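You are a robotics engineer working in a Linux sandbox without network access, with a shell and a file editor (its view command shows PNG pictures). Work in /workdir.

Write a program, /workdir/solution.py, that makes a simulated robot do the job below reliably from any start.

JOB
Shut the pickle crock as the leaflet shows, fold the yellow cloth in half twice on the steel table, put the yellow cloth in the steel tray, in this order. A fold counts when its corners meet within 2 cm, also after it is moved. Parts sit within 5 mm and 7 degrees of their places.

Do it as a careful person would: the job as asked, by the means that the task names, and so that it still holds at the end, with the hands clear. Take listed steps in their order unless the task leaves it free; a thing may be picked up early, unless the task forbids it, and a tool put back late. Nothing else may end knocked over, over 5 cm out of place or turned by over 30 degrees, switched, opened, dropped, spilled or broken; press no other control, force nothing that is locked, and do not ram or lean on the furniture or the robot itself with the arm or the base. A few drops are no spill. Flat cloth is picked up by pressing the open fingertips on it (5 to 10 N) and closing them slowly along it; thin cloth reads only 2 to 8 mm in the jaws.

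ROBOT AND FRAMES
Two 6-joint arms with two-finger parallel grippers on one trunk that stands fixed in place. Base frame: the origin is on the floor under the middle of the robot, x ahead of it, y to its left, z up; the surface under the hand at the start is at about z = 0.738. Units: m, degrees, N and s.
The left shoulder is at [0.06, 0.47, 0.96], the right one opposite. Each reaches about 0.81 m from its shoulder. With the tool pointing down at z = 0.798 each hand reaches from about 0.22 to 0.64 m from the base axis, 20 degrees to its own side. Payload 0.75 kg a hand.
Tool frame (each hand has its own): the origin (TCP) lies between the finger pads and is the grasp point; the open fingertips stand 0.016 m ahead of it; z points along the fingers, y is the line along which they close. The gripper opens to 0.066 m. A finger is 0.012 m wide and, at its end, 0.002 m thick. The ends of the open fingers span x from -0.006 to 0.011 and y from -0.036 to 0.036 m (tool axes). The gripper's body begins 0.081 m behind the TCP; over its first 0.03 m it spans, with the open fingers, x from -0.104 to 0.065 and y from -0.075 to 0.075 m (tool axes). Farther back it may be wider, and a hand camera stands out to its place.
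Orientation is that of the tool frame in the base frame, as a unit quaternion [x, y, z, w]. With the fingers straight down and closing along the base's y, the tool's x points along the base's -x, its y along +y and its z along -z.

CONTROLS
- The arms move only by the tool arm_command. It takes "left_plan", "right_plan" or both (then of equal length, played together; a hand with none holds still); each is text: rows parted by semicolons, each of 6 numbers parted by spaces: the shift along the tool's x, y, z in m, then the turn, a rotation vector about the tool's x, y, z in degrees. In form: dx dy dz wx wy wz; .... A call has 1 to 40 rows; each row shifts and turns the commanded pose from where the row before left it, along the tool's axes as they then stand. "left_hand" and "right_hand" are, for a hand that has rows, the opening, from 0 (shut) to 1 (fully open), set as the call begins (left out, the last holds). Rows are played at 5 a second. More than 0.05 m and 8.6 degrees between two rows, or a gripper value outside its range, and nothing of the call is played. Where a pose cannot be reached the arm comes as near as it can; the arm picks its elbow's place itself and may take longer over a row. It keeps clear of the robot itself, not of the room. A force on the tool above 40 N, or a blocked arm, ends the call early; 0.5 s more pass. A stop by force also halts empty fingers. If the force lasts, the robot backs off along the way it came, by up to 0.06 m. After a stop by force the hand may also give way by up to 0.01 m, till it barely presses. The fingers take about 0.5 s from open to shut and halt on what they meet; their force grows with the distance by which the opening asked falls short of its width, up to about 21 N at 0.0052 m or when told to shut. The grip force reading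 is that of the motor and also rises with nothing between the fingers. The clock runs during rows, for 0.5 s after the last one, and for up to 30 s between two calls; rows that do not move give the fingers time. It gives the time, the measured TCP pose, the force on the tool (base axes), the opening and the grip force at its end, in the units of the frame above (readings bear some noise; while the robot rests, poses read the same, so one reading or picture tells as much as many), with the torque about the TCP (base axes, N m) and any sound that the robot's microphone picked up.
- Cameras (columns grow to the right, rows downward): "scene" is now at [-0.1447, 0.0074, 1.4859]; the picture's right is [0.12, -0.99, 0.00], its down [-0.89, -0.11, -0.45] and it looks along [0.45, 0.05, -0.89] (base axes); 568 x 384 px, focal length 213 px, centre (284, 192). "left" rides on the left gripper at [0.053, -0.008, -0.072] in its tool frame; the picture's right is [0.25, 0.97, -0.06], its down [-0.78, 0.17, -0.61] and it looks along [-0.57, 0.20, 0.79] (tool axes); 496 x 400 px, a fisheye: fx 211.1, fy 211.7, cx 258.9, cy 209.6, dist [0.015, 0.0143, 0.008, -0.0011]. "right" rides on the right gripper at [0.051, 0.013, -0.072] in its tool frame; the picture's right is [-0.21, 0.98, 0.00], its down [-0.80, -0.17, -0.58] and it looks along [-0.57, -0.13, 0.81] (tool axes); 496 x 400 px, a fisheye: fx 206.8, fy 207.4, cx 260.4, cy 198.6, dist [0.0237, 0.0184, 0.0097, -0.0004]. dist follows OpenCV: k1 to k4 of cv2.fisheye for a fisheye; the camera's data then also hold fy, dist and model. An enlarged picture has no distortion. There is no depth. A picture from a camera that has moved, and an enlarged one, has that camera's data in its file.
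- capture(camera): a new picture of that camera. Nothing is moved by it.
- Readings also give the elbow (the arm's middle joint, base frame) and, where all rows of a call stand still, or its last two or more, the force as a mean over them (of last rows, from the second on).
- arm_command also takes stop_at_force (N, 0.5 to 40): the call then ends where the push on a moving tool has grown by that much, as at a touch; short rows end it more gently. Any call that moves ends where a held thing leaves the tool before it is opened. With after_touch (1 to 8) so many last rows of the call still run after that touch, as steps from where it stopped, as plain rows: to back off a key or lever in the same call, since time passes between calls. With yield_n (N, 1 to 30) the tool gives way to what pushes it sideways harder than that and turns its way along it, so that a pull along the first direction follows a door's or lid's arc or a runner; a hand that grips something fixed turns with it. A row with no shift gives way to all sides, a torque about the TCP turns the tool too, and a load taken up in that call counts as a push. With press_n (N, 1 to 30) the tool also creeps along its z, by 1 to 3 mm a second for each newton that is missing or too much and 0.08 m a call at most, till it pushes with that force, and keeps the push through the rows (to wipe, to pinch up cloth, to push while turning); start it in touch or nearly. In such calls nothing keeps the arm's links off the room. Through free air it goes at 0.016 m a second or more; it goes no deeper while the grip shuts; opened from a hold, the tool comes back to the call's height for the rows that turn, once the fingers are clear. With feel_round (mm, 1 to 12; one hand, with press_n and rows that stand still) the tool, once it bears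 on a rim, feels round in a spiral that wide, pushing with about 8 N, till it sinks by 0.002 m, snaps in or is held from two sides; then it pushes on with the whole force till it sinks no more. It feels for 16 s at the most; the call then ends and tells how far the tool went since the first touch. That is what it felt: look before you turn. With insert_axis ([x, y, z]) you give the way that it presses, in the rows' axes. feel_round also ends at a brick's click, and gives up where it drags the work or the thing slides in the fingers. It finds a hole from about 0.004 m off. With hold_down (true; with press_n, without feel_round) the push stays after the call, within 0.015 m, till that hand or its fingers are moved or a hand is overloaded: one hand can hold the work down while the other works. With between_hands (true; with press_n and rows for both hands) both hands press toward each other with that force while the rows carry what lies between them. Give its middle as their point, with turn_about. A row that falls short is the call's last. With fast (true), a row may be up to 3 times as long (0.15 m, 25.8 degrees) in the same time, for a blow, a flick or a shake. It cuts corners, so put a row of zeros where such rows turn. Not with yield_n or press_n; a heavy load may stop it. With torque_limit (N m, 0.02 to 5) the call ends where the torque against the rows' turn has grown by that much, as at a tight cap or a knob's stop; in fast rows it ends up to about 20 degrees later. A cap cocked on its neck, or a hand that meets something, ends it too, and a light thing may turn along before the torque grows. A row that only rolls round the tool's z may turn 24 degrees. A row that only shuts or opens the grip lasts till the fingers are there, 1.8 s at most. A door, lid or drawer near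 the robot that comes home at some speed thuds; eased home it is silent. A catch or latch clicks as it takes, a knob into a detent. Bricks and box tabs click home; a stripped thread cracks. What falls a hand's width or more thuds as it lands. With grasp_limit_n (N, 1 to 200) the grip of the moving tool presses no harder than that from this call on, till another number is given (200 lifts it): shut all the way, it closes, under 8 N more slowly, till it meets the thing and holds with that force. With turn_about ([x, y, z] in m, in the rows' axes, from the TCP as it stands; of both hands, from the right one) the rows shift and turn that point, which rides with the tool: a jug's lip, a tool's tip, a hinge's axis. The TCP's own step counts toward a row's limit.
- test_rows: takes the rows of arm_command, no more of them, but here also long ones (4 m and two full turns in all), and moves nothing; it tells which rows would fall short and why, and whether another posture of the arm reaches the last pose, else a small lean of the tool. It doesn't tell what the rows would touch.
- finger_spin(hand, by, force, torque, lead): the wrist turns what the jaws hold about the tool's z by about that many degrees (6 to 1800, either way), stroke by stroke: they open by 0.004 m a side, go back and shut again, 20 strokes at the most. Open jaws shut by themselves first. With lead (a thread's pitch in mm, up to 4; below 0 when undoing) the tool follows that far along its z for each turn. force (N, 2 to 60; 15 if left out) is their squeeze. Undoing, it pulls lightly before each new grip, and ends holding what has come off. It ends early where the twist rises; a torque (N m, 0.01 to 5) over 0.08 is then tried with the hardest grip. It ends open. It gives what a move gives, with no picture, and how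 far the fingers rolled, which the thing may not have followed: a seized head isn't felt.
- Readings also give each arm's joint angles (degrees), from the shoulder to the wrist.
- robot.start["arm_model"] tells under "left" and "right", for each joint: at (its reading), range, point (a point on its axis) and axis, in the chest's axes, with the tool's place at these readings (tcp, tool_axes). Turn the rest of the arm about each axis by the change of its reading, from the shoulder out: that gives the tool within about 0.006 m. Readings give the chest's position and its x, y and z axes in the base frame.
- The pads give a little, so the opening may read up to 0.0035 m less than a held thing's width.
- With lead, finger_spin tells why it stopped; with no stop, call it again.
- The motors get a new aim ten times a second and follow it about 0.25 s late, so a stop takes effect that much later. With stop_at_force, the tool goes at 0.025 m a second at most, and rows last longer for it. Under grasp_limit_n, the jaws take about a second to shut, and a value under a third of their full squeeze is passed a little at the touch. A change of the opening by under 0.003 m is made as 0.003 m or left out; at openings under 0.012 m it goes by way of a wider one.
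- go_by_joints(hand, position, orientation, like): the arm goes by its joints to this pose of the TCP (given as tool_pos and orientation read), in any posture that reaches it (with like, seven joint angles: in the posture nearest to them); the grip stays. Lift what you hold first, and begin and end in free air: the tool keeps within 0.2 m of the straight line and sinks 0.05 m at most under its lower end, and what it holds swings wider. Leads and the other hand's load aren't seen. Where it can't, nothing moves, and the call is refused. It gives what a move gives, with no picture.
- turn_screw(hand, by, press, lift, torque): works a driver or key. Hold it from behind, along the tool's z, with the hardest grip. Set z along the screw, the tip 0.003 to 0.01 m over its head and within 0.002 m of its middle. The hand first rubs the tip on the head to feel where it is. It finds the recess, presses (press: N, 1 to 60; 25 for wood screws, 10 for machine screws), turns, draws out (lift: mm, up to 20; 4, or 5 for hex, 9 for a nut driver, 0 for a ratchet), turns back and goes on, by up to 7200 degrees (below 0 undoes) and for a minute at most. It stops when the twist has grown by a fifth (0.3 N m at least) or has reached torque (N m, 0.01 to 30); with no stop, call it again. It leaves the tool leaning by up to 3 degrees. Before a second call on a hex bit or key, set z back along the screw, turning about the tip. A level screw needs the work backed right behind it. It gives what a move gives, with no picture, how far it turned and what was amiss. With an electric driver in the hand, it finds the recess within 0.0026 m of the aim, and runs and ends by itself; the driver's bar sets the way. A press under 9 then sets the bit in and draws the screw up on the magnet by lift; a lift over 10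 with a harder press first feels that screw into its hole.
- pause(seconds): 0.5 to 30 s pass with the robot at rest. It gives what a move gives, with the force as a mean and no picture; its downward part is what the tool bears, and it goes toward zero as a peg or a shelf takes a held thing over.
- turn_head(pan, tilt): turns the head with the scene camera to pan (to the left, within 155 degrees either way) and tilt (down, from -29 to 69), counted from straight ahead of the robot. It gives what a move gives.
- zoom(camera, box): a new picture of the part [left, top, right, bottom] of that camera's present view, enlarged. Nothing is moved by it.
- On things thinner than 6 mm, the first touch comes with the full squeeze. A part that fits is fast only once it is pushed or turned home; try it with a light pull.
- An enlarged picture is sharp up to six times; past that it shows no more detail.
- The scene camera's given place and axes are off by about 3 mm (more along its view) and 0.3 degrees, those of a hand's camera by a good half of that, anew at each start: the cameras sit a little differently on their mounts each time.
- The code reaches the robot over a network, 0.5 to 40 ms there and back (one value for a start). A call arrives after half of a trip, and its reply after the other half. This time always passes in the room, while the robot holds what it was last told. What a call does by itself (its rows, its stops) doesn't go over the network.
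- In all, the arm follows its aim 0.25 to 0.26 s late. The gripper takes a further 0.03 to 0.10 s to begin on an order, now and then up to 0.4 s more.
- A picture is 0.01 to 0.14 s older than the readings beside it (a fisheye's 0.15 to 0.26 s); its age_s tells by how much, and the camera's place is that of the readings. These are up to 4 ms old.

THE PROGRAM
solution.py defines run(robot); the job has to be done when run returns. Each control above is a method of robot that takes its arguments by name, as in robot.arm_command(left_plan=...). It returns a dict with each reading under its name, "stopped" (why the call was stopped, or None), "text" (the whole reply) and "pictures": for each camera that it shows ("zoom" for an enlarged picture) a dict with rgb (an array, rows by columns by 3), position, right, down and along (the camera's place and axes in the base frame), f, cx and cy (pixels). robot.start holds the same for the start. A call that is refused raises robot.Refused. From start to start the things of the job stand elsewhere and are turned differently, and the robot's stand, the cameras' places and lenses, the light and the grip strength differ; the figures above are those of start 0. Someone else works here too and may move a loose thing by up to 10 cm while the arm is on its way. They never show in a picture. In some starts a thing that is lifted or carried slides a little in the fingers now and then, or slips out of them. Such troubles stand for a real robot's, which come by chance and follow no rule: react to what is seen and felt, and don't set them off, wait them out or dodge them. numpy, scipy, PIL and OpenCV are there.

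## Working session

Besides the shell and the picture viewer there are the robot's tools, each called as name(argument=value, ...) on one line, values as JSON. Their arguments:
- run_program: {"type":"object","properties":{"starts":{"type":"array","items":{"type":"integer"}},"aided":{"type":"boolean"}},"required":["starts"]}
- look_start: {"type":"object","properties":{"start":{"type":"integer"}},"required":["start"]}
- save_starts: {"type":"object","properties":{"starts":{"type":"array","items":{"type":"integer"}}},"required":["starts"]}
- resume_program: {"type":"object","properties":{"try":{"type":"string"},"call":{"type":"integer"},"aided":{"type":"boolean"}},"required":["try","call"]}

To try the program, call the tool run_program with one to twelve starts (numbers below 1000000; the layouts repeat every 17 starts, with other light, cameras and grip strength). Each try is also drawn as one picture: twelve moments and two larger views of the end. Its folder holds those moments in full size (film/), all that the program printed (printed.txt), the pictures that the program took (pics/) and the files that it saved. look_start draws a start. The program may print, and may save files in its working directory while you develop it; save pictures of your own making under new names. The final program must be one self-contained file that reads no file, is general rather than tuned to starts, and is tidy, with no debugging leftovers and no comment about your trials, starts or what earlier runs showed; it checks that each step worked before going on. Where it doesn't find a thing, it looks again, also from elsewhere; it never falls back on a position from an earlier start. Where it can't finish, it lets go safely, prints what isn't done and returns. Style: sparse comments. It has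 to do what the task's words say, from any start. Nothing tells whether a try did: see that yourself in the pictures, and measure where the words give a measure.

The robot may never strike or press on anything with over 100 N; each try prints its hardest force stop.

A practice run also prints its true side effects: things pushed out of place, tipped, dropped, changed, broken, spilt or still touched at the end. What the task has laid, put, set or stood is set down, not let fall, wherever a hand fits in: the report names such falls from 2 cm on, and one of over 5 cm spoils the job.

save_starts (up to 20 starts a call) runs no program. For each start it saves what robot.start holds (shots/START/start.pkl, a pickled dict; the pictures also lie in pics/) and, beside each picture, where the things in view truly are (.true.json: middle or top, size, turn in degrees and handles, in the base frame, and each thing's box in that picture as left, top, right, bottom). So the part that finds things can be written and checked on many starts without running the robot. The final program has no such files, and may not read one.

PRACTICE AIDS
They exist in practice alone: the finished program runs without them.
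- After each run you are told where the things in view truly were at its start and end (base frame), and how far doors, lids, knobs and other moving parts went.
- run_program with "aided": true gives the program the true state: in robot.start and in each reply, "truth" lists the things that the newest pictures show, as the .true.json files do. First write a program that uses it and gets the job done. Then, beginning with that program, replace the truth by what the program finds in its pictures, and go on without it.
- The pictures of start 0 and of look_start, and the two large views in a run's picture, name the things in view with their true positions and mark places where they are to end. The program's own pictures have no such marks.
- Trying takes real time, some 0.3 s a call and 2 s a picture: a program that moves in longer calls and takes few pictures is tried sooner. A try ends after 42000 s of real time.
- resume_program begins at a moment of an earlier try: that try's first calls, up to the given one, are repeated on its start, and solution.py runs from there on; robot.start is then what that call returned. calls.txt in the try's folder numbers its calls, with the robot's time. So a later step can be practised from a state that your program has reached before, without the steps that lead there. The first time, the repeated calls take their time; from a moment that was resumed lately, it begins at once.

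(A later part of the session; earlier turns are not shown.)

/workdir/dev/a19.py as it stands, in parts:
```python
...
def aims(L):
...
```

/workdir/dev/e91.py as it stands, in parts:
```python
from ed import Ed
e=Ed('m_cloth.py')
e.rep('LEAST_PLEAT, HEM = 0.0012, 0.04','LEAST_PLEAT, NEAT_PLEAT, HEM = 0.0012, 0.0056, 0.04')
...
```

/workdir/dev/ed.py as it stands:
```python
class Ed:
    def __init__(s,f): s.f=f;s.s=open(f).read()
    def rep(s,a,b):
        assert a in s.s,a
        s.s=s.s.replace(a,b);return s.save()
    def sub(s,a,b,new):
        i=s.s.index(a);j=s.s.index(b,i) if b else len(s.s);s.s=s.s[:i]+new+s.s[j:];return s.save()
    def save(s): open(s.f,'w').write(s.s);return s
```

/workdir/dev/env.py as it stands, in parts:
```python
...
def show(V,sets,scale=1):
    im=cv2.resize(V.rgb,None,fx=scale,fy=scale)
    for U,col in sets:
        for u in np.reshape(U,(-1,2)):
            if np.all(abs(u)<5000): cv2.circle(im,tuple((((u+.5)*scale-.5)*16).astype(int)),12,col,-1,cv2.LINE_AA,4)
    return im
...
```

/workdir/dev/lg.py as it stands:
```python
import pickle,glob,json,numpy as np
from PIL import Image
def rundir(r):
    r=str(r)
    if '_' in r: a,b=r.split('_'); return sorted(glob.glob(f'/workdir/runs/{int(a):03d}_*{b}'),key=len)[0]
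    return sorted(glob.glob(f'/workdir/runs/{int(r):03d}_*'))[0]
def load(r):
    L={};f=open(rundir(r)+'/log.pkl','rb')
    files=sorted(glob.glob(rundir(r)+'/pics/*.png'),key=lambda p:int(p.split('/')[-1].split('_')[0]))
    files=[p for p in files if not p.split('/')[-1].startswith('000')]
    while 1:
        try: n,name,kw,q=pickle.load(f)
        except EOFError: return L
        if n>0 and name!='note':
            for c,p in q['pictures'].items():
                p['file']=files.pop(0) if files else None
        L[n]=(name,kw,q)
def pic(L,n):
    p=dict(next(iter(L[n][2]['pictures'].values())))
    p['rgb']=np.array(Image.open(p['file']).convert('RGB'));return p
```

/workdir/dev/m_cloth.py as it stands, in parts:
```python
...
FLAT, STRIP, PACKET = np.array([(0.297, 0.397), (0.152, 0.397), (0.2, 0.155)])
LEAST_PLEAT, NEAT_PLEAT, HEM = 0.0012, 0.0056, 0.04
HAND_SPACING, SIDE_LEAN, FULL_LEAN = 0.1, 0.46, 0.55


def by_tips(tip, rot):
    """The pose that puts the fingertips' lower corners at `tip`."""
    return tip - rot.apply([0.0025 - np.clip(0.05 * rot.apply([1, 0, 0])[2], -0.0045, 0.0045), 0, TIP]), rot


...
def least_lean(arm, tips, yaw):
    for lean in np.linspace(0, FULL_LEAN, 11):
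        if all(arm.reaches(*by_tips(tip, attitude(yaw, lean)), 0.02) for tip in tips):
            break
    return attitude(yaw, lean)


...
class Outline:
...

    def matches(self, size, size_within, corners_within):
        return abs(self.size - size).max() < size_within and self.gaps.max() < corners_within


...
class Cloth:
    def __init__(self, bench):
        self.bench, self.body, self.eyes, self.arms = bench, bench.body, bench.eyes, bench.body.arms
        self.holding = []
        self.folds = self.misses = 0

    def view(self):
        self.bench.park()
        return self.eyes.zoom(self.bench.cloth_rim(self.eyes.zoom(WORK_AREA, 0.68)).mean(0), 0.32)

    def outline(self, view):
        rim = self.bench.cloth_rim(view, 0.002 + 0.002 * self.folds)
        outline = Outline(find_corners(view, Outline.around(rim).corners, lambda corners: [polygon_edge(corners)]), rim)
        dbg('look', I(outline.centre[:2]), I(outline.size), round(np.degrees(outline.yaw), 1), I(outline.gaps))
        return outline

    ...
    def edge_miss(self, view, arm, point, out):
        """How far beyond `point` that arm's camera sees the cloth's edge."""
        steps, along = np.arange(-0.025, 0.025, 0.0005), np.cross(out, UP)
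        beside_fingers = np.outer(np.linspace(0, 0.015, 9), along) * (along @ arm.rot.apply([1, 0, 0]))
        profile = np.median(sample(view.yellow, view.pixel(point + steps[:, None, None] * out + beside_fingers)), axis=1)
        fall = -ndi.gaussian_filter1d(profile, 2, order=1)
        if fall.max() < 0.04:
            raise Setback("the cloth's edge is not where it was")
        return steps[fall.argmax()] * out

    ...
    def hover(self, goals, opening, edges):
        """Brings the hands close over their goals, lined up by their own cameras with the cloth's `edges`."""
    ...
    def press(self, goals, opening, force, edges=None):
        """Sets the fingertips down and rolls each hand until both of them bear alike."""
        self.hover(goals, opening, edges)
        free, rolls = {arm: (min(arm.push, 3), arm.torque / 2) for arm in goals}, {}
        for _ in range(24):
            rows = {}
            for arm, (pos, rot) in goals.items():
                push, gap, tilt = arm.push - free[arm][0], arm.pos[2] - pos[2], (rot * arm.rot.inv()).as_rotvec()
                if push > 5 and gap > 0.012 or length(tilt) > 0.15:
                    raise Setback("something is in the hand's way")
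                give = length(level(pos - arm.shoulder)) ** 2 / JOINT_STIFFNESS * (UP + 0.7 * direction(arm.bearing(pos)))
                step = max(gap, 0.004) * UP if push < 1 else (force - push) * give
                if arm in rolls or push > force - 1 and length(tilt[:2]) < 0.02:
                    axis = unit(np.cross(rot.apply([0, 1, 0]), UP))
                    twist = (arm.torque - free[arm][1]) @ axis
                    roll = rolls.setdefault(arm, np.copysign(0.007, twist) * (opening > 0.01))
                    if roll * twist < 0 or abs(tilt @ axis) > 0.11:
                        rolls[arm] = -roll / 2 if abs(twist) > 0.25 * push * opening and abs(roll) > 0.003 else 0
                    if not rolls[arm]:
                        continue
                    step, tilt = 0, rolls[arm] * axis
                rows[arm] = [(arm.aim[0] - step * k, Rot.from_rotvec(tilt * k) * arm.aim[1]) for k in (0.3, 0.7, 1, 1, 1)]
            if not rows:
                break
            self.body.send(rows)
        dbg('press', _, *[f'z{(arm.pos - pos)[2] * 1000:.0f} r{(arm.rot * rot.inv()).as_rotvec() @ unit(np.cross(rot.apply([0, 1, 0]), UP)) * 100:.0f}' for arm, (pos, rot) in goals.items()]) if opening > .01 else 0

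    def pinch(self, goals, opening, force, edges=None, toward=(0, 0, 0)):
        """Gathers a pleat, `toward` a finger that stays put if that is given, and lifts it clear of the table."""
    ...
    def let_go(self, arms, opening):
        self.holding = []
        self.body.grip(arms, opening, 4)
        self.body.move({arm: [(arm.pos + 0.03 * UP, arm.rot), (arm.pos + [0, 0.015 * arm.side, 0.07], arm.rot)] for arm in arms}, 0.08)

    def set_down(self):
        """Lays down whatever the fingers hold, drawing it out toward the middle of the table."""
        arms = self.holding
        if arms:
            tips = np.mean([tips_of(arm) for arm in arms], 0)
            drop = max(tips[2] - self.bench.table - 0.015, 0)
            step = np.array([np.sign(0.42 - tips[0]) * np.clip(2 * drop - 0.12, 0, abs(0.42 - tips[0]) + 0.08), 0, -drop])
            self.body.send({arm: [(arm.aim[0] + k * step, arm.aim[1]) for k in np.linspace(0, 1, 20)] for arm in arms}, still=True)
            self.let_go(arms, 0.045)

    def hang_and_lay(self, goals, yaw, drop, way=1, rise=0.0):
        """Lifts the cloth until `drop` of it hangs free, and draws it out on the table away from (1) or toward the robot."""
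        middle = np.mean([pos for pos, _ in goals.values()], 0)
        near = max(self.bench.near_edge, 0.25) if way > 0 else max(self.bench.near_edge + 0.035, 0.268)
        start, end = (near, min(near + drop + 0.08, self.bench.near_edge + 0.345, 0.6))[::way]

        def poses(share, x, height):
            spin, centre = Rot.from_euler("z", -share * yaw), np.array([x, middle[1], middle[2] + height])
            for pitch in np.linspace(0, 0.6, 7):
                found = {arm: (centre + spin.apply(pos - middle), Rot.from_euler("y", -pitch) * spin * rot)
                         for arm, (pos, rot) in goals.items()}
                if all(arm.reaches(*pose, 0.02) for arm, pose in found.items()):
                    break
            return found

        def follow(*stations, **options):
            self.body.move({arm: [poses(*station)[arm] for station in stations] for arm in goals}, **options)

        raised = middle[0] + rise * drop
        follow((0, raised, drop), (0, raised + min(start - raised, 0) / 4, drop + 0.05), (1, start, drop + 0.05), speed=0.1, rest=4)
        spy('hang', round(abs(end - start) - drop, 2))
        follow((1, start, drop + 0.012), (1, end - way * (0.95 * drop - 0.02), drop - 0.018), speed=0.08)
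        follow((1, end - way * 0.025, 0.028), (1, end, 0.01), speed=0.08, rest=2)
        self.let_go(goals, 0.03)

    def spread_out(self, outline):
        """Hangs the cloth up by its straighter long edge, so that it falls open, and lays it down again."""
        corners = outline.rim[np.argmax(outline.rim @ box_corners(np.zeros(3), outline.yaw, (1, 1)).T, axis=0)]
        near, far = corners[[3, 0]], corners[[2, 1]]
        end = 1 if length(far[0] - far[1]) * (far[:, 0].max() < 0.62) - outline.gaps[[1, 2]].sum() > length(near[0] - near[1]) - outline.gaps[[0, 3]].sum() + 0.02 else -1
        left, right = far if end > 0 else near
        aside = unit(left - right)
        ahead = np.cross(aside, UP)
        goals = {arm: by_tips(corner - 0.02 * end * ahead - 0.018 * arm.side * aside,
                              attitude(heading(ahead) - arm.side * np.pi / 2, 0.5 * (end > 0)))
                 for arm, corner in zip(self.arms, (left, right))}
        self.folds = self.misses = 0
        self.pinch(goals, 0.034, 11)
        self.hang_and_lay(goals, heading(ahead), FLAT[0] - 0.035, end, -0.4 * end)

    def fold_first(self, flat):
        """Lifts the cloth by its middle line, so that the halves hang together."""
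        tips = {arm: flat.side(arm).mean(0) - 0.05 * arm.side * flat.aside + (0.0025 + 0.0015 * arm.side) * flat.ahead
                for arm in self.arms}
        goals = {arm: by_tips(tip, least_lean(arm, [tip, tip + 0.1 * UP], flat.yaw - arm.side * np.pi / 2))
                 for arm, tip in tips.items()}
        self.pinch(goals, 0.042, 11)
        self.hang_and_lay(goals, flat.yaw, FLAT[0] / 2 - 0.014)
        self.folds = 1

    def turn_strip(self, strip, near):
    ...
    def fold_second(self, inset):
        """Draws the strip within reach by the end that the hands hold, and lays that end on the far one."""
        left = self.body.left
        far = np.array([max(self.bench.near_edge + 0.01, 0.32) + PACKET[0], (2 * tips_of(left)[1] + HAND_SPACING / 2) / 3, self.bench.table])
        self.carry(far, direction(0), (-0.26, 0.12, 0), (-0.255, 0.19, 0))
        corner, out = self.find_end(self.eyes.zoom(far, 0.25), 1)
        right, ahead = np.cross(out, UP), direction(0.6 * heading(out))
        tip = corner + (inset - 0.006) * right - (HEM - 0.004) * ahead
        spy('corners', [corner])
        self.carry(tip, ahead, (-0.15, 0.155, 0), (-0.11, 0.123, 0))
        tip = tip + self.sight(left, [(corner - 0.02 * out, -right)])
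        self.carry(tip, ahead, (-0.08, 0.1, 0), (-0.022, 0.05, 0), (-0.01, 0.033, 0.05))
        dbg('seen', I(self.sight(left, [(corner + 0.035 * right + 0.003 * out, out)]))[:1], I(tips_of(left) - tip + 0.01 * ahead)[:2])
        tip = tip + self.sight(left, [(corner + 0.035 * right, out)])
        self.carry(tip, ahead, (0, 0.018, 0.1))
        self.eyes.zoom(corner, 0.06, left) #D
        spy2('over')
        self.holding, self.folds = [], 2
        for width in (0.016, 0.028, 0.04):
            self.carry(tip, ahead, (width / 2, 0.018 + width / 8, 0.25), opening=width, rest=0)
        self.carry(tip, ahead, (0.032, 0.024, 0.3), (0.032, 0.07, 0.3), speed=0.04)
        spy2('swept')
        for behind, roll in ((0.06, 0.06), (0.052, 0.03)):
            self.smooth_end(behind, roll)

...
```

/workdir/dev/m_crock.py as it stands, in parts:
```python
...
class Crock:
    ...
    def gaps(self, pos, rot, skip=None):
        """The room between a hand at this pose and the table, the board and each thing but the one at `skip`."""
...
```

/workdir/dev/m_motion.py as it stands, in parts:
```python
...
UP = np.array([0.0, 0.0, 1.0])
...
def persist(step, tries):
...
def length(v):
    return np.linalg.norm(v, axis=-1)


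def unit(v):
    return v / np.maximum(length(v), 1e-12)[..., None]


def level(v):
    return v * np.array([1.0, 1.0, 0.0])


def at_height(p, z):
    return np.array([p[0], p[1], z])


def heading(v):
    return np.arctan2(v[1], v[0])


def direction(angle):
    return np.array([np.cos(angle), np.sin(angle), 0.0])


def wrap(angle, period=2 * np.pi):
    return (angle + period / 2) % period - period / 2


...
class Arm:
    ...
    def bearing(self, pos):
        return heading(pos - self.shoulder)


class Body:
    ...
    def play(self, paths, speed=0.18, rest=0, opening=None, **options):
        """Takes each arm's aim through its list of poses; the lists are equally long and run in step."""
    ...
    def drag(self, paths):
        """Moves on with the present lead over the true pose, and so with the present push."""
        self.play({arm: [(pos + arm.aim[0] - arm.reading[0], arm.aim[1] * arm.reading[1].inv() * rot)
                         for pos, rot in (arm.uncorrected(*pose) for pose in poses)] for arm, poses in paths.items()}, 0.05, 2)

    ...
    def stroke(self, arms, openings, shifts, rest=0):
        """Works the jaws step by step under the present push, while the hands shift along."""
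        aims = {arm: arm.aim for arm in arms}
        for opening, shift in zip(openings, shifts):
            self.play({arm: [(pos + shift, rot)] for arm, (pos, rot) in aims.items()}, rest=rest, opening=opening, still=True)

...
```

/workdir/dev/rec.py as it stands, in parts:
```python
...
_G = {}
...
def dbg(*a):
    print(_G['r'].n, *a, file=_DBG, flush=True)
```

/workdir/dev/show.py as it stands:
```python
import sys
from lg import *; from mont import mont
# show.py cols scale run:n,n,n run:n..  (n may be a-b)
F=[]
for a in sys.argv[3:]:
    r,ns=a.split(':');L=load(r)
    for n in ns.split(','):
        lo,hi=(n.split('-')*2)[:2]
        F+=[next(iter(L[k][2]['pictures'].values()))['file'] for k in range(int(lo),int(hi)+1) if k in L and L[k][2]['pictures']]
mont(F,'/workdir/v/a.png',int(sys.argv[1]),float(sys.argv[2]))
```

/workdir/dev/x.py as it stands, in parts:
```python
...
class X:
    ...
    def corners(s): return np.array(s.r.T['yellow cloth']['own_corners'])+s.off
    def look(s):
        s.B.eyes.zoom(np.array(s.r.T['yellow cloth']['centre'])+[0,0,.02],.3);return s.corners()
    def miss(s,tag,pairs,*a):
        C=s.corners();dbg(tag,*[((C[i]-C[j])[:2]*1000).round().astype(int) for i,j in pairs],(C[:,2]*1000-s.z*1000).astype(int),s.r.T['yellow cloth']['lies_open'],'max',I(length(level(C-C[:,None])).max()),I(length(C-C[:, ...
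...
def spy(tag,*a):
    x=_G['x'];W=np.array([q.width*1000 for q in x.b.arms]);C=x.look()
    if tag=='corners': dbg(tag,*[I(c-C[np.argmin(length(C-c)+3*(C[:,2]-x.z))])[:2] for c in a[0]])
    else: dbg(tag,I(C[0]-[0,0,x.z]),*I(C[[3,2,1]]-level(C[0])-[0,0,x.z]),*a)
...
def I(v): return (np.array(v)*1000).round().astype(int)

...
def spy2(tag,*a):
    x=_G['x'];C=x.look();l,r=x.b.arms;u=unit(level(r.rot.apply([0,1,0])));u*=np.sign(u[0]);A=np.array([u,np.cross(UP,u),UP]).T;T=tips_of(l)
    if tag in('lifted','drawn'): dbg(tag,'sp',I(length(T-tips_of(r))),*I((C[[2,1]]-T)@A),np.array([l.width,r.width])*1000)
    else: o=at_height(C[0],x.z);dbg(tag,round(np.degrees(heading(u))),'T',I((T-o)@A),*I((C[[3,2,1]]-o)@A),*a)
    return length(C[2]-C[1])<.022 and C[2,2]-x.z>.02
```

```bash
cd /workdir/dev; cat > e92.py <<'EOF'
from ed import Ed
e=Ed('m_cloth.py')
e.rep("np.arange(-0.025, 0.025, 0.0005)","np.arange(-0.032, 0.032, 0.0005)")
e.rep('''    def set_down(self):''','''    def unroll(self, arms, ahead):
        """Lets go of an edge that was carried over, so that the trailing fingers brush its hem open."""
        self.holding, aims = [], {arm: arm.aim for arm in arms}
        for opening, on, up, roll in UNROLLING:
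            turn = Rot.from_rotvec(roll * np.cross(ahead, UP))
            self.body.play({arm: [(pos + on * ahead + up * UP, turn * rot)] for arm, (pos, rot) in aims.items()}, 0.08,
                           opening=opening, still=True)

    def set_down(self):''')
e.rep('''0.1, 0.46, 0.55
''','''0.1, 0.46, 0.55
UNROLLING = ((0.016, 0.007, 0.002, 0.15), (0.028, 0.013, 0.003, 0.15), (0.04, 0.019, 0.004, 0.15), (0.04, 0.024, 0.005, 0.18),
             (0.04, 0.03, 0.005, 0.2), (0.04, 0.03, 0.012, 0.2), (0.04, 0.03, 0.055, 0.2))
''')
e.sub("        self.holding, self.folds = [], 2","        spy2('swept')","""        self.unroll(self.arms, ahead)
        self.folds = 2
""")
e.sub("    def hang_and_lay","        def poses(share",'''    def hang_and_lay(self, goals, yaw, drop, way=1, sweep=0.0):
        """Lifts the cloth until `drop` of it hangs free, and draws it out on the table away from (1) or toward the robot."""
        middle, edge = np.mean([pos for pos, _ in goals.values()], 0), self.bench.near_edge
        near = max(edge, 0.25) if way > 0 else max(edge + 0.025, 0.265) + sweep
        start, end = (near, min(near + drop + 0.08, edge + 0.345 - sweep * (way > 0), 0.6))[::way]

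''')
e.rep("raised = middle[0] + rise * drop","raised = middle[0] + 0.4 * way * drop * (sweep > 0)")
e.rep('''(1, end, 0.01), speed=0.08, rest=2)
        self.let_go(goals, 0.03)
''','''(1, end, 0.01), speed=0.08, rest=2)
        if sweep:
            spy('laid')
            self.unroll(goals, way * direction(0))
        else:
            self.let_go(goals, 0.03)
''')
e.rep("FLAT[0] - 0.035, end, -0.4 * end)","FLAT[0] - 0.035, -end, 0.03)")
e.rep("and lays it down again.","and lays it down on its other face.")
e.rep('''        self.folds = self.misses = 0
        self.pinch(goals, 0.034''','''        self.folds = self.misses = 0
        self.pinch(goals, 0.034''')
EOF
python e92.py; cat > t37.py <<'EOF'
def main(x):
    c=x.c
    c.spread_out(c.outline(c.view()));o=c.outline(c.view());spy('flat')
    c.fold_first(o);c.outline(c.view());x.look();x.miss('F1',[(3,0),(2,1)])
EOF
./mk t37.py
```

```text
(no output)
```

run_program(starts=[1,2,52,53,69,70], aided=true)

```text
start 1: the program ran to its end; ended at 158 s after 102 calls; force stops 0; side effects: none; picture: runs/081_start1/film.png
truly, at the start (base frame, m): wooden disc middle [0.422, 0.33, 0.776], turned -90.0 degrees; stone ring middle [0.445, 0.195, 0.764], turned -114.0 degrees; stone ring middle [0.554, 0.188, 0.764], turned -104.0 degrees; crock lid middle [0.342, 0.228, 0.776], turned -90.0 degrees; yellow cloth middle [0.468, -0.052, 0.749], its own corners [[0.306, 0.135, 0.748], [0.509, -0.113, 0.749], [0.602, -0.261, 0.748], [0.603, 0.138, 0.749]], 84% lying open; steel table top [0.6, -0.061, 0.747], turned -90.0 degrees; cloth tray top [0.442, -0.417, 0.751], turned -91.0 degrees; crock work board middle [0.446, 0.274, 0.751], turned -90.0 degrees; pickle crock middle [0.549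, 0.316, 0.805], turned -90.0 degrees; steel tray middle [0.442, -0.417, 0.758], turned -91.0 degrees
truly, at the end (base frame, m): wooden disc middle [0.422, 0.33, 0.776], turned -90.0 degrees; stone ring middle [0.445, 0.195, 0.764], turned -114.0 degrees; stone ring middle [0.554, 0.188, 0.764], turned -104.0 degrees; crock lid middle [0.342, 0.228, 0.776], turned -90.0 degrees; yellow cloth middle [0.393, -0.051, 0.75], its own corners [[0.33, 0.147, 0.748], [0.336, -0.245, 0.761], [0.337, -0.234, 0.77], [0.347, 0.135, 0.776]], 51% lying open; steel table top [0.6, -0.061, 0.747], turned -90.0 degrees; cloth tray top [0.442, -0.417, 0.751], turned -91.0 degrees; steel tray middle [0.442, -0.417, 0.758], turned -91.0 degrees; pickle crock middle [0.549, 0.316, 0.805], turned -90.0 degrees; crock work board middle [0.446, 0.274, 0.751], turned -90.0 degrees
truly, parts that move: light switch rocker turns from -7 (shut) to 7 (open) degrees: 7 at the start, 7 to 7 on the way, 7 at the end

start 2: the program ran to its end; ended at 141 s after 98 calls; force stops 0; side effects: none; picture: runs/081_start2/film.png
truly, at the start (base frame, m): wooden disc middle [0.351, 0.365, 0.764], turned -114.0 degrees; stone ring middle [0.422, 0.167, 0.752], turned -15.0 degrees; stone ring middle [0.685, 0.168, 0.744], turned 126.0 degrees; crock lid middle [0.323, 0.223, 0.764], turned -92.0 degrees; yellow cloth middle [0.417, -0.063, 0.739], its own corners [[0.287, 0.134, 0.737], [0.271, -0.264, 0.74], [0.393, -0.135, 0.738], [0.582, 0.124, 0.737]], 87% lying open; steel table top [0.57, -0.075, 0.736], turned -92.0 degrees; cloth tray top [0.421, -0.4, 0.74], turned -85.0 degrees; pickle crock middle [0.533, 0.304, 0.793], turned -92.0 degrees; crock work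 board middle [0.429, 0.266, 0.74], turned -92.0 degrees
truly, at the end (base frame, m): wooden disc middle [0.351, 0.365, 0.764], turned -114.0 degrees; stone ring middle [0.422, 0.167, 0.752], turned -15.0 degrees; stone ring middle [0.685, 0.168, 0.744], turned 126.0 degrees; crock lid middle [0.323, 0.223, 0.764], turned -92.0 degrees; yellow cloth middle [0.401, -0.062, 0.739], its own corners [[0.403, 0.131, 0.738], [0.422, -0.246, 0.744], [0.316, -0.26, 0.737], [0.314, 0.138, 0.737]], 56% lying open; steel table top [0.57, -0.075, 0.736], turned -92.0 degrees; cloth tray top [0.421, -0.4, 0.74], turned -85.0 degrees; steel tray middle [0.421, -0.4, 0.747], turned -85.0 degrees; pickle crock middle [0.533, 0.304, 0.793], turned -92.0 degrees; crock work board middle [0.429, 0.266, 0.74], turned -92.0 degrees

start 52: the program ran to its end; ended at 159 s after 101 calls; force stops 0; side effects: none; picture: runs/081_start52/film.png
truly, at the start (base frame, m): wooden disc middle [0.422, 0.33, 0.776], turned -90.0 degrees; stone ring middle [0.445, 0.195, 0.764], turned -114.0 degrees; stone ring middle [0.554, 0.188, 0.764], turned -104.0 degrees; crock lid middle [0.342, 0.228, 0.776], turned -90.0 degrees; yellow cloth middle [0.468, -0.052, 0.749], its own corners [[0.306, 0.135, 0.748], [0.509, -0.113, 0.749], [0.602, -0.261, 0.748], [0.603, 0.138, 0.749]], 84% lying open; steel table top [0.6, -0.061, 0.747], turned -90.0 degrees; cloth tray top [0.442, -0.417, 0.751], turned -91.0 degrees; crock work board middle [0.446, 0.274, 0.751], turned -90.0 degrees; pickle crock middle [0.549, 0.316, 0.805], turned -90.0 degrees; steel tray middle [0.442, -0.417, 0.758], turned -91.0 degrees
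truly, at the end (base frame, m): wooden disc middle [0.422, 0.33, 0.776], turned -90.0 degrees; stone ring middle [0.445, 0.195, 0.764], turned -114.0 degrees; stone ring middle [0.554, 0.188, 0.764], turned -104.0 degrees; crock lid middle [0.342, 0.228, 0.776], turned -90.0 degrees; yellow cloth middle [0.403, -0.06, 0.751], its own corners [[0.335, 0.136, 0.748], [0.353, -0.245, 0.755], [0.352, -0.251, 0.773], [0.349, 0.127, 0.777]], 50% lying open; steel table top [0.6, -0.061, 0.747], turned -90.0 degrees; cloth tray top [0.442, -0.417, 0.751], turned -91.0 degrees; steel tray middle [0.442, -0.417, 0.758], turned -91.0 degrees; pickle crock middle [0.549, 0.316, 0.805], turned -90.0 degrees; crock work board middle [0.446, 0.274, 0.751], turned -90.0 degrees

start 53: the program ran to its end; ended at 60 s after 47 calls; force stops 0; side effects: drying cloth is still touched; picture: runs/081_start53/film.png
truly, at the start (base frame, m): wooden disc middle [0.351, 0.365, 0.764], turned -114.0 degrees; stone ring middle [0.422, 0.167, 0.752], turned -15.0 degrees; stone ring middle [0.685, 0.168, 0.744], turned 126.0 degrees; crock lid middle [0.323, 0.223, 0.764], turned -92.0 degrees; yellow cloth middle [0.417, -0.063, 0.739], its own corners [[0.287, 0.134, 0.737], [0.271, -0.264, 0.74], [0.393, -0.135, 0.738], [0.582, 0.124, 0.737]], 87% lying open; steel table top [0.57, -0.075, 0.736], turned -92.0 degrees; cloth tray top [0.421, -0.4, 0.74], turned -85.0 degrees; crock work board middle [0.429, 0.266, 0.74], turned -92.0 degrees; pickle crock middle [0.533, 0.304, 0.793], turned -92.0 degrees; steel tray middle [0.421, -0.4, 0.747], turned -85.0 degrees; pickle crock leaflet middle [0.706, -0.128, 0.869], turned -88.0 degrees
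truly, at the end (base frame, m): wooden disc middle [0.351, 0.365, 0.764], turned -114.0 degrees; stone ring middle [0.422, 0.167, 0.752], turned -15.0 degrees; stone ring middle [0.685, 0.168, 0.744], turned 126.0 degrees; crock lid middle [0.323, 0.223, 0.764], turned -92.0 degrees; yellow cloth middle [0.412, -0.058, 0.739], its own corners [[0.308, 0.134, 0.755], [0.287, -0.248, 0.777], [0.387, -0.133, 0.738], [0.572, 0.127, 0.737]], 84% lying open; steel table top [0.57, -0.075, 0.736], turned -92.0 degrees; cloth tray top [0.421, -0.4, 0.74], turned -85.0 degrees; crock work board middle [0.429, 0.266, 0.74], turned -92.0 degrees; steel tray middle [0.421, -0.4, 0.747], turned -85.0 degrees; pickle crock middle [0.533, 0.304, 0.793], turned -92.0 degrees; pickle crock leaflet middle [0.706, -0.128, 0.869], turned -88.0 degrees

start 69: the program ran to its end; ended at 146 s after 101 calls; force stops 0; side effects: none; picture: runs/081_start69/film.png
truly, at the start (base frame, m): wooden disc middle [0.422, 0.33, 0.776], turned -90.0 degrees; stone ring middle [0.445, 0.195, 0.764], turned -114.0 degrees; stone ring middle [0.554, 0.188, 0.764], turned -104.0 degrees; crock lid middle [0.342, 0.228, 0.776], turned -90.0 degrees; yellow cloth middle [0.468, -0.052, 0.749], its own corners [[0.306, 0.135, 0.748], [0.509, -0.113, 0.749], [0.602, -0.261, 0.748], [0.603, 0.138, 0.749]], 84% lying open; steel table top [0.6, -0.061, 0.747], turned -90.0 degrees; cloth tray top [0.442, -0.417, 0.751], turned -91.0 degrees; crock work board middle [0.446, 0.274, 0.751], turned -90.0 degrees; pickle crock middle [0.549, 0.316, 0.805], turned -90.0 degrees
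truly, at the end (base frame, m): wooden disc middle [0.422, 0.33, 0.776], turned -90.0 degrees; stone ring middle [0.445, 0.195, 0.764], turned -114.0 degrees; stone ring middle [0.554, 0.188, 0.764], turned -104.0 degrees; crock lid middle [0.342, 0.228, 0.776], turned -90.0 degrees; yellow cloth middle [0.396, -0.067, 0.75], its own corners [[0.329, 0.13, 0.748], [0.347, -0.252, 0.754], [0.332, -0.261, 0.761], [0.339, 0.126, 0.768]], 49% lying open; steel table top [0.6, -0.061, 0.747], turned -90.0 degrees; cloth tray top [0.442, -0.417, 0.751], turned -91.0 degrees; steel tray middle [0.442, -0.417, 0.758], turned -91.0 degrees; pickle crock middle [0.549, 0.316, 0.805], turned -90.0 degrees; crock work board middle [0.446, 0.274, 0.751], turned -90.0 degrees
truly, parts that move: light switch rocker turns from -7 (shut) to 7 (open) degrees: 7 at the start, 7 to 7 on the way, 7 at the end

start 70: the program ran to its end; ended at 154 s after 104 calls; force stops 0; side effects: none; picture: runs/081_start70/film.png
truly, at the start (base frame, m): wooden disc middle [0.351, 0.365, 0.764], turned -114.0 degrees; stone ring middle [0.422, 0.167, 0.752], turned -15.0 degrees; stone ring middle [0.685, 0.168, 0.744], turned 126.0 degrees; crock lid middle [0.323, 0.223, 0.764], turned -92.0 degrees; yellow cloth middle [0.417, -0.063, 0.739], its own corners [[0.287, 0.134, 0.737], [0.271, -0.264, 0.74], [0.393, -0.135, 0.738], [0.582, 0.124, 0.737]], 87% lying open; steel table top [0.57, -0.075, 0.736], turned -92.0 degrees; cloth tray top [0.421, -0.4, 0.74], turned -85.0 degrees; crock work board middle [0.429, 0.266, 0.74], turned -92.0 degrees; pickle crock middle [0.533, 0.304, 0.793], turned -92.0 degrees
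truly, at the end (base frame, m): wooden disc middle [0.351, 0.365, 0.764], turned -114.0 degrees; stone ring middle [0.422, 0.167, 0.752], turned -15.0 degrees; stone ring middle [0.685, 0.168, 0.744], turned 126.0 degrees; crock lid middle [0.323, 0.223, 0.764], turned -92.0 degrees; yellow cloth middle [0.394, -0.056, 0.738], its own corners [[0.322, 0.139, 0.737], [0.372, -0.243, 0.737], [0.343, -0.252, 0.738], [0.348, 0.143, 0.738]], 49% lying open; steel table top [0.57, -0.075, 0.736], turned -92.0 degrees; cloth tray top [0.421, -0.4, 0.74], turned -85.0 degrees; steel tray middle [0.421, -0.4, 0.747], turned -85.0 degrees; pickle crock middle [0.533, 0.304, 0.793], turned -92.0 degrees; crock work board middle [0.429, 0.266, 0.74], turned -92.0 degrees
```

```bash
cd /workdir/dev; cat > sp.sh <<'EOF'
r=$1;shift;A=""
for s in $@; do echo -n "$s: "; grep -vE " (press|calib|hang) " ../runs/${r}_start$s/dbg.txt | tail -n +2| cut -d' ' -f2- | tr -s ' ' | cut -c1-110 | tr '\n' ';'; echo; A="$A ${r}_start$s:$(grep ' flat' ../runs/${r}_start$s/dbg.txt | cut -d' ' -f1|tail -1)"; done
python show.py 3 .65 $A
EOF
sh sp.sh 081 1 52 69 2 53 70
```

```text
1: pinch [2. 1.7] [-2 4];laid [546 145 1] [-234 -27 8] [-245 -410 2] [ 20 -395 1];look [417 -61] [293 397] 3.1 [ 8 1 1 24];flat [546 145 1] [-269 -27 28] [-258 -403 13] [ 19 -395 1];pinch [2. 2.] [ 6 10];look [395 -60] [148 393] -1.0 [19 2 1 5];F1 [ 17 -12] [ 1 11] [ 1 14 23 29] 0.51 max 392 392;
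52: pinch [2.2 1.9] [3 6];laid [540 148 4] [-226 -16 9] [-240 -396 19] [ -3 -385 1];look [403 -54] [297 394] 1.8 [28 7 1 33];flat [540 148 4] [-273 -15 27] [-265 -395 21] [ -4 -384 1];pinch [2.2 1.9] [10 7];look [407 -55] [153 393] 0.3 [15 1 2 2];F1 [14 -9] [-1 -6] [ 1 8 26 30] 0.5 max 387 388;
69: STOP ['left hand out of reach, approached as far as the arm can: row 1 (row 1: joint 2 at its end (1 is at the;pinch [2.3 2.1] [-2 -2];laid [566 125 1] [-260 13 6] [-254 -379 3] [ -42 -383 1];look [394 -68] [293 394] -4.6 [ 8 12 2 13];flat [553 118 1] [-285 16 19] [-316 -367 8] [ -50 -381 1];pinch [1.8 1.8] [ 0 -3];look [397 -65] [146 392] -1.1 [17 3 1 2];F1 [10 -4] [-15 -9] [ 1 7 14 21] 0.49 max 391 391;
2: pinch [1.9 1.9] [10 22];laid [525 124 10] [-200 11 1] [-199 -387 1] [ -13 -376 2];look [443 -66] [267 399] -0.0 [4 7 7 4];flat [548 122 23] [-212 13 1] [-212 -385 1] [ -2 -380 22];pinch [1.9 1.9] [ 5 11];look [394 -65] [169 400] -0.6 [10 2 3 5];F1 [-89 7] [-106 -14] [2 8 1 1] 0.56 max 401 401;
53: pinch [2.8 0. ] [15 23];pinch:1101 < spread_out:1167 < main:1411 < run:1390 Setback('the fingers have missed the cloth');
70: pinch [1.2 1.8] [14 19];laid [511 131 19] [-218 9 1] [-224 -383 1] [ 10 -379 12];look [400 -60] [246 391] -0.8 [4 2 1 5];flat [525 133 10] [-228 9 1] [-234 -384 1] [ -8 -382 2];pinch [1.8 2.1] [ 8 13];look [386 -58] [155 393] -2.3 [42 1 3 10];F1 [26 4] [-29 -9] [1 1 2 2] 0.49 max 395 395;Traceback (most recent call last):
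  File "/workdir/dev/show.py", line 9, in <module>
    F+=[next(iter(L[k][2]['pictures'].values()))['file'] for k in range(int(lo),int(hi)+1) if k in L and L[k][2]['pictures']]
                                                                        ~~~^^^^
ValueError: invalid literal for int() with base 10: ''
```

View /workdir/v/a.png

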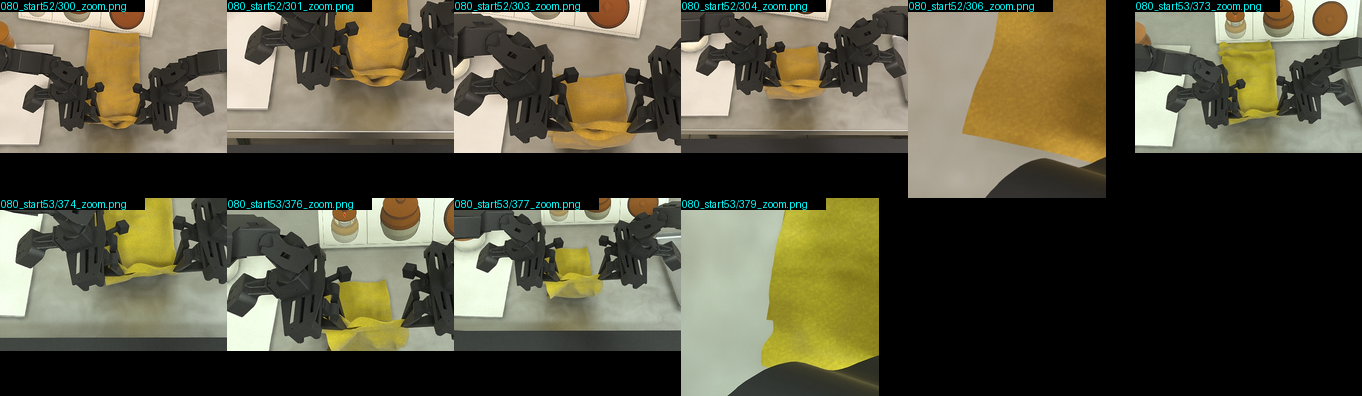

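```bash
cd /workdir/dev; cat > e93.py <<'EOF'
from ed import Ed
e=Ed('m_cloth.py')
e.sub("    def hang_and_lay","        def poses(share",'''    def hang_and_lay(self, goals, yaw, drop, way=1, peel=0.0):
        """Lifts the cloth until `drop` of it hangs free, and draws it out on the table away from (1) or toward the robot."""
        middle, edge = np.mean([pos for pos, _ in goals.values()], 0), self.bench.near_edge
        near = max(edge, 0.25) if way > 0 else max(edge + 0.04, 0.272)
        start, end = (near, min(near + drop + 0.08, edge + 0.345, 0.6))[::way]

''')
e.rep("raised = middle[0] + 0.4 * way * drop * (sweep > 0)","raised = middle[0] - peel * way * drop")
e.sub("        follow((1, end - way * 0.025","    def spread_out",'''        follow((1, end - way * 0.025, 0.028), (1, end, 0.016 if peel else 0.01), speed=0.08, rest=2)
        return poses(1, end - 0.006 * way, 0)

''')
e.rep("and lays it down on its other face.","and lays it down again.")
e.rep("corner - 0.02 * end * ahead - 0.018 * arm.side * aside","corner - 0.028 * end * ahead - 0.024 * arm.side * aside")
e.rep('''        self.hang_and_lay(goals, heading(ahead), FLAT[0] - 0.035, -end, 0.03)
''','''        self.bear_down(self.hang_and_lay(goals, heading(ahead), FLAT[0] - 0.043, end, 0.4), 0, 7)
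        spy('laid')
        self.body.stroke(goals, np.linspace(0.01, 0.046, 7), np.zeros((7, 3)))
        self.let_go(goals, 0.046)
''')
e.rep('''FLAT[0] / 2 - 0.014)
''','''FLAT[0] / 2 - 0.014)
        self.let_go(goals, 0.03)
''')
e.rep('''        """Sets the fingertips down and rolls each hand until both of them bear alike."""
        self.hover(goals, opening, edges)
''','''        self.hover(goals, opening, edges)
        self.bear_down(goals, opening, force)

    def bear_down(self, goals, opening, force):
        """Sets the fingertips down and rolls each hand until both of them bear alike."""
''')
EOF
python e93.py; cat > t37.py <<'EOF'
def main(x):
    c=x.c
    def f(): c.set_down();c.spread_out(c.outline(c.view()))
    persist(f,2);o=c.outline(c.view());spy('flat')
EOF
./mk t37.py
```

```text
(no output)
```

run_program(starts=[52,53,69,70], aided=true)

```text
start 52: the program ran to its end; ended at 100 s after 72 calls; force stops 0; side effects: none; picture: runs/082_start52/film.png
truly, at the start (base frame, m): wooden disc middle [0.422, 0.33, 0.776], turned -90.0 degrees; stone ring middle [0.445, 0.195, 0.764], turned -114.0 degrees; stone ring middle [0.554, 0.188, 0.764], turned -104.0 degrees; crock lid middle [0.342, 0.228, 0.776], turned -90.0 degrees; yellow cloth middle [0.468, -0.052, 0.749], its own corners [[0.306, 0.135, 0.748], [0.509, -0.113, 0.749], [0.602, -0.261, 0.748], [0.603, 0.138, 0.749]], 84% lying open; steel table top [0.6, -0.061, 0.747], turned -90.0 degrees; cloth tray top [0.442, -0.417, 0.751], turned -91.0 degrees; crock work board middle [0.446, 0.274, 0.751], turned -90.0 degrees; pickle crock middle [0.549, 0.316, 0.805], turned -90.0 degrees; steel tray middle [0.442, -0.417, 0.758], turned -91.0 degrees
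truly, at the end (base frame, m): wooden disc middle [0.422, 0.33, 0.776], turned -90.0 degrees; stone ring middle [0.445, 0.195, 0.764], turned -114.0 degrees; stone ring middle [0.554, 0.188, 0.764], turned -104.0 degrees; crock lid middle [0.342, 0.228, 0.776], turned -90.0 degrees; yellow cloth middle [0.459, -0.062, 0.749], its own corners [[0.311, 0.133, 0.748], [0.329, -0.25, 0.759], [0.607, -0.256, 0.749], [0.595, 0.138, 0.749]], 100% lying open; steel table top [0.6, -0.061, 0.747], turned -90.0 degrees; cloth tray top [0.442, -0.417, 0.751], turned -91.0 degrees; steel tray middle [0.442, -0.417, 0.758], turned -91.0 degrees; pickle crock middle [0.549, 0.316, 0.805], turned -90.0 degrees; crock work board middle [0.446, 0.274, 0.751], turned -90.0 degrees

start 53: the program ran to its end; ended at 141 s after 92 calls; force stops 0; side effects: none; picture: runs/082_start53/film.png
truly, at the start (base frame, m): wooden disc middle [0.351, 0.365, 0.764], turned -114.0 degrees; stone ring middle [0.422, 0.167, 0.752], turned -15.0 degrees; stone ring middle [0.685, 0.168, 0.744], turned 126.0 degrees; crock lid middle [0.323, 0.223, 0.764], turned -92.0 degrees; yellow cloth middle [0.417, -0.063, 0.739], its own corners [[0.287, 0.134, 0.737], [0.271, -0.264, 0.74], [0.393, -0.135, 0.738], [0.582, 0.124, 0.737]], 87% lying open; steel table top [0.57, -0.075, 0.736], turned -92.0 degrees; cloth tray top [0.421, -0.4, 0.74], turned -85.0 degrees; crock work board middle [0.429, 0.266, 0.74], turned -92.0 degrees; pickle crock middle [0.533, 0.304, 0.793], turned -92.0 degrees; steel tray middle [0.421, -0.4, 0.747], turned -85.0 degrees; pickle crock leaflet middle [0.706, -0.128, 0.869], turned -88.0 degrees
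truly, at the end (base frame, m): wooden disc middle [0.351, 0.365, 0.764], turned -114.0 degrees; stone ring middle [0.422, 0.167, 0.752], turned -15.0 degrees; stone ring middle [0.685, 0.168, 0.744], turned 126.0 degrees; crock lid middle [0.323, 0.223, 0.764], turned -92.0 degrees; yellow cloth middle [0.377, -0.059, 0.738], its own corners [[0.242, 0.131, 0.74], [0.228, -0.243, 0.738], [0.51, -0.256, 0.737], [0.523, 0.137, 0.737]], 90% lying open; steel table top [0.57, -0.075, 0.736], turned -92.0 degrees; cloth tray top [0.421, -0.4, 0.74], turned -85.0 degrees; steel tray middle [0.421, -0.4, 0.747], turned -85.0 degrees; pickle crock middle [0.533, 0.304, 0.793], turned -92.0 degrees; crock work board middle [0.429, 0.266, 0.74], turned -92.0 degrees
truly, parts that move: light switch rocker turns from -7 (shut) to 7 (open) degrees: 7 at the start, 7 to 7 on the way, 7 at the end
Trying again: the fingers have missed the cloth

start 69: the program ran to its end; ended at 104 s after 75 calls; force stops 0; side effects: none; picture: runs/082_start69/film.png
truly, at the start (base frame, m): wooden disc middle [0.422, 0.33, 0.776], turned -90.0 degrees; stone ring middle [0.445, 0.195, 0.764], turned -114.0 degrees; stone ring middle [0.554, 0.188, 0.764], turned -104.0 degrees; crock lid middle [0.342, 0.228, 0.776], turned -90.0 degrees; yellow cloth middle [0.468, -0.052, 0.749], its own corners [[0.306, 0.135, 0.748], [0.509, -0.113, 0.749], [0.602, -0.261, 0.748], [0.603, 0.138, 0.749]], 84% lying open; steel table top [0.6, -0.061, 0.747], turned -90.0 degrees; cloth tray top [0.442, -0.417, 0.751], turned -91.0 degrees; crock work board middle [0.446, 0.274, 0.751], turned -90.0 degrees; pickle crock middle [0.549, 0.316, 0.805], turned -90.0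 degrees
truly, at the end (base frame, m): wooden disc middle [0.422, 0.33, 0.776], turned -90.0 degrees; stone ring middle [0.445, 0.195, 0.764], turned -114.0 degrees; stone ring middle [0.554, 0.188, 0.764], turned -104.0 degrees; crock lid middle [0.342, 0.228, 0.776], turned -90.0 degrees; yellow cloth middle [0.476, -0.062, 0.749], its own corners [[0.326, 0.131, 0.748], [0.351, -0.253, 0.76], [0.623, -0.249, 0.748], [0.613, 0.135, 0.748]], 98% lying open; steel table top [0.6, -0.061, 0.747], turned -90.0 degrees; cloth tray top [0.442, -0.417, 0.751], turned -91.0 degrees; steel tray middle [0.442, -0.417, 0.758], turned -91.0 degrees; pickle crock middle [0.549, 0.316, 0.805], turned -90.0 degrees; crock work board middle [0.446, 0.274, 0.751], turned -90.0 degrees

start 70: the program ran to its end; ended at 94 s after 64 calls; force stops 0; side effects: none; picture: runs/082_start70/film.png
truly, at the start (base frame, m): wooden disc middle [0.351, 0.365, 0.764], turned -114.0 degrees; stone ring middle [0.422, 0.167, 0.752], turned -15.0 degrees; stone ring middle [0.685, 0.168, 0.744], turned 126.0 degrees; crock lid middle [0.323, 0.223, 0.764], turned -92.0 degrees; yellow cloth middle [0.417, -0.063, 0.739], its own corners [[0.287, 0.134, 0.737], [0.271, -0.264, 0.74], [0.393, -0.135, 0.738], [0.582, 0.124, 0.737]], 87% lying open; steel table top [0.57, -0.075, 0.736], turned -92.0 degrees; cloth tray top [0.421, -0.4, 0.74], turned -85.0 degrees; crock work board middle [0.429, 0.266, 0.74], turned -92.0 degrees; pickle crock middle [0.533, 0.304, 0.793], turned -92.0 degrees
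truly, at the end (base frame, m): wooden disc middle [0.351, 0.365, 0.764], turned -114.0 degrees; stone ring middle [0.422, 0.167, 0.752], turned -15.0 degrees; stone ring middle [0.685, 0.168, 0.744], turned 126.0 degrees; crock lid middle [0.323, 0.223, 0.764], turned -92.0 degrees; yellow cloth middle [0.38, -0.071, 0.737], its own corners [[0.266, 0.133, 0.741], [0.222, -0.252, 0.738], [0.515, -0.271, 0.737], [0.528, 0.121, 0.737]], 95% lying open; steel table top [0.57, -0.075, 0.736], turned -92.0 degrees; cloth tray top [0.421, -0.4, 0.74], turned -85.0 degrees; steel tray middle [0.421, -0.4, 0.747], turned -85.0 degrees; pickle crock middle [0.533, 0.304, 0.793], turned -92.0 degrees; crock work board middle [0.429, 0.266, 0.74], turned -92.0 degrees
```

```bash
cd /workdir/dev; sed -i 's/show.py 3 .65/show.py 4 .53/' sp.sh; sh sp.sh 082 52 69 53 70
```

```text
52: STOP stopped in row 1 (left hand): the held thing left the tool; the commanded pose is now the measured one;pinch [1.9 2.2] [10 11];laid [329 140 1] [264 -1 7] [ 271 -389 1] [ 17 -383 12];look [462 -58] [292 395] 0.7 [16 1 3 2];flat [308 139 1] [284 5 2] [ 296 -389 2] [ 18 -383 12];
69: STOP stopped in row 1 (right hand): the held thing left the tool; the commanded pose is now the measured one;pinch [1.8 2.3] [12 11];laid [334 132 1] [266 -2 8] [ 264 -386 6] [ 24 -384 13];look [480 -60] [294 395] 2.0 [18 2 3 4];flat [327 133 1] [287 4 1] [ 297 -380 1] [ 25 -384 13];
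53: pinch [2.3 0. ] [12 24];SETBACK the fingers have missed the cloth;look [417 -61] [288 390] -0.9 [11 97 2 1];pinch [2.3 2.3] [ 9 19];laid [268 133 2] [254 5 1] [ 242 -388 1] [ -18 -376 1];look [386 -59] [284 387] -0.7 [4 6 4 2];flat [241 132 4] [281 6 1] [ 268 -387 1] [ -14 -374 2];
70: pinch [2.1 1.5] [11 19];laid [268 126 1] [252 11 1] [ 260 -380 1] [ -24 -372 1];look [386 -74] [285 398] -2.5 [10 5 1 8];flat [265 131 5] [262 -12 1] [ 249 -404 1] [ -44 -385 2];
```

View /workdir/v/a.png

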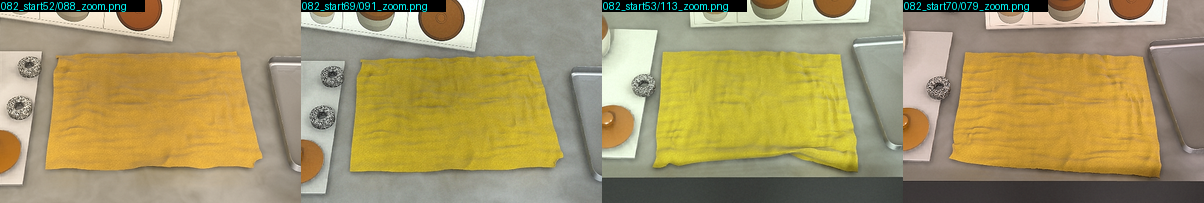

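```bash
cd /workdir/dev; cat > e94.py <<'EOF'
from ed import Ed
e=Ed('m_cloth.py')
e.rep('''    def matches(self''','''    def flap(self, k):
        """Where corner `k` has got to, if it is turned over along the edge that cuts it off."""
        away = length(self.rim - self.corners[k])
        cut = self.rim[away < 1.15 * away.min()]
        normal = np.linalg.svd(level(cut - cut.mean(0)))[2][1]
        return self.corners[k] + 2 * ((cut.mean(0) - self.corners[k]) @ normal) * normal

    def matches(self''')
e.rep('''    def fold_first(self''','''    def stroke_corner(self, outline, k):
        """One hand pins the cloth while a fingertip of the other rubs a turned-over corner open."""
        pin, arm = self.arms if k < 2 else self.arms[::-1]
        corner, inward = at_height(outline.corners[k], self.bench.table), unit(outline.centre - outline.corners[k])
        flap = outline.flap(k) - outline.corners[k] if outline.gaps[k] > 0.04 else 0.11 * inward
        start, spot = corner + flap - 0.03 * unit(flap), corner + 0.44 * inward
        dbg('flap', I(corner + flap)[:2], I(_G['x'].corners()[(k + 1) % 4])[:2])
        rot = least_lean(arm, [start, corner], wrap(heading(flap) - arm.bearing(start), np.pi) + arm.bearing(start))
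        self.press({pin: by_tips(spot, least_lean(pin, [spot], pin.bearing(spot)))}, 0.004, 15)
        self.press({arm: by_tips(start, rot)}, 0.009, 5)
        for share in (0.35, 0.7, 1): #D
            self.body.drag({arm: [by_tips(start + share * (corner - 0.005 * unit(flap) - start), rot)]})
            spy('flat', round(arm.push))
        self.let_go(self.arms, 0.009)

    def fold_first(self''')
EOF
python e94.py; cat > t37.py <<'EOF'
def main(x):
    c=x.c
    o=c.outline(c.view());c.stroke_corner(o,o.gaps.argmax());o=c.outline(c.view());spy('flat')
EOF
./mk t37.py; sed -i "s/|tail -1)/|tail -\${N:-4}|paste -sd,)/" sp.sh
```

```text
(no output)
```

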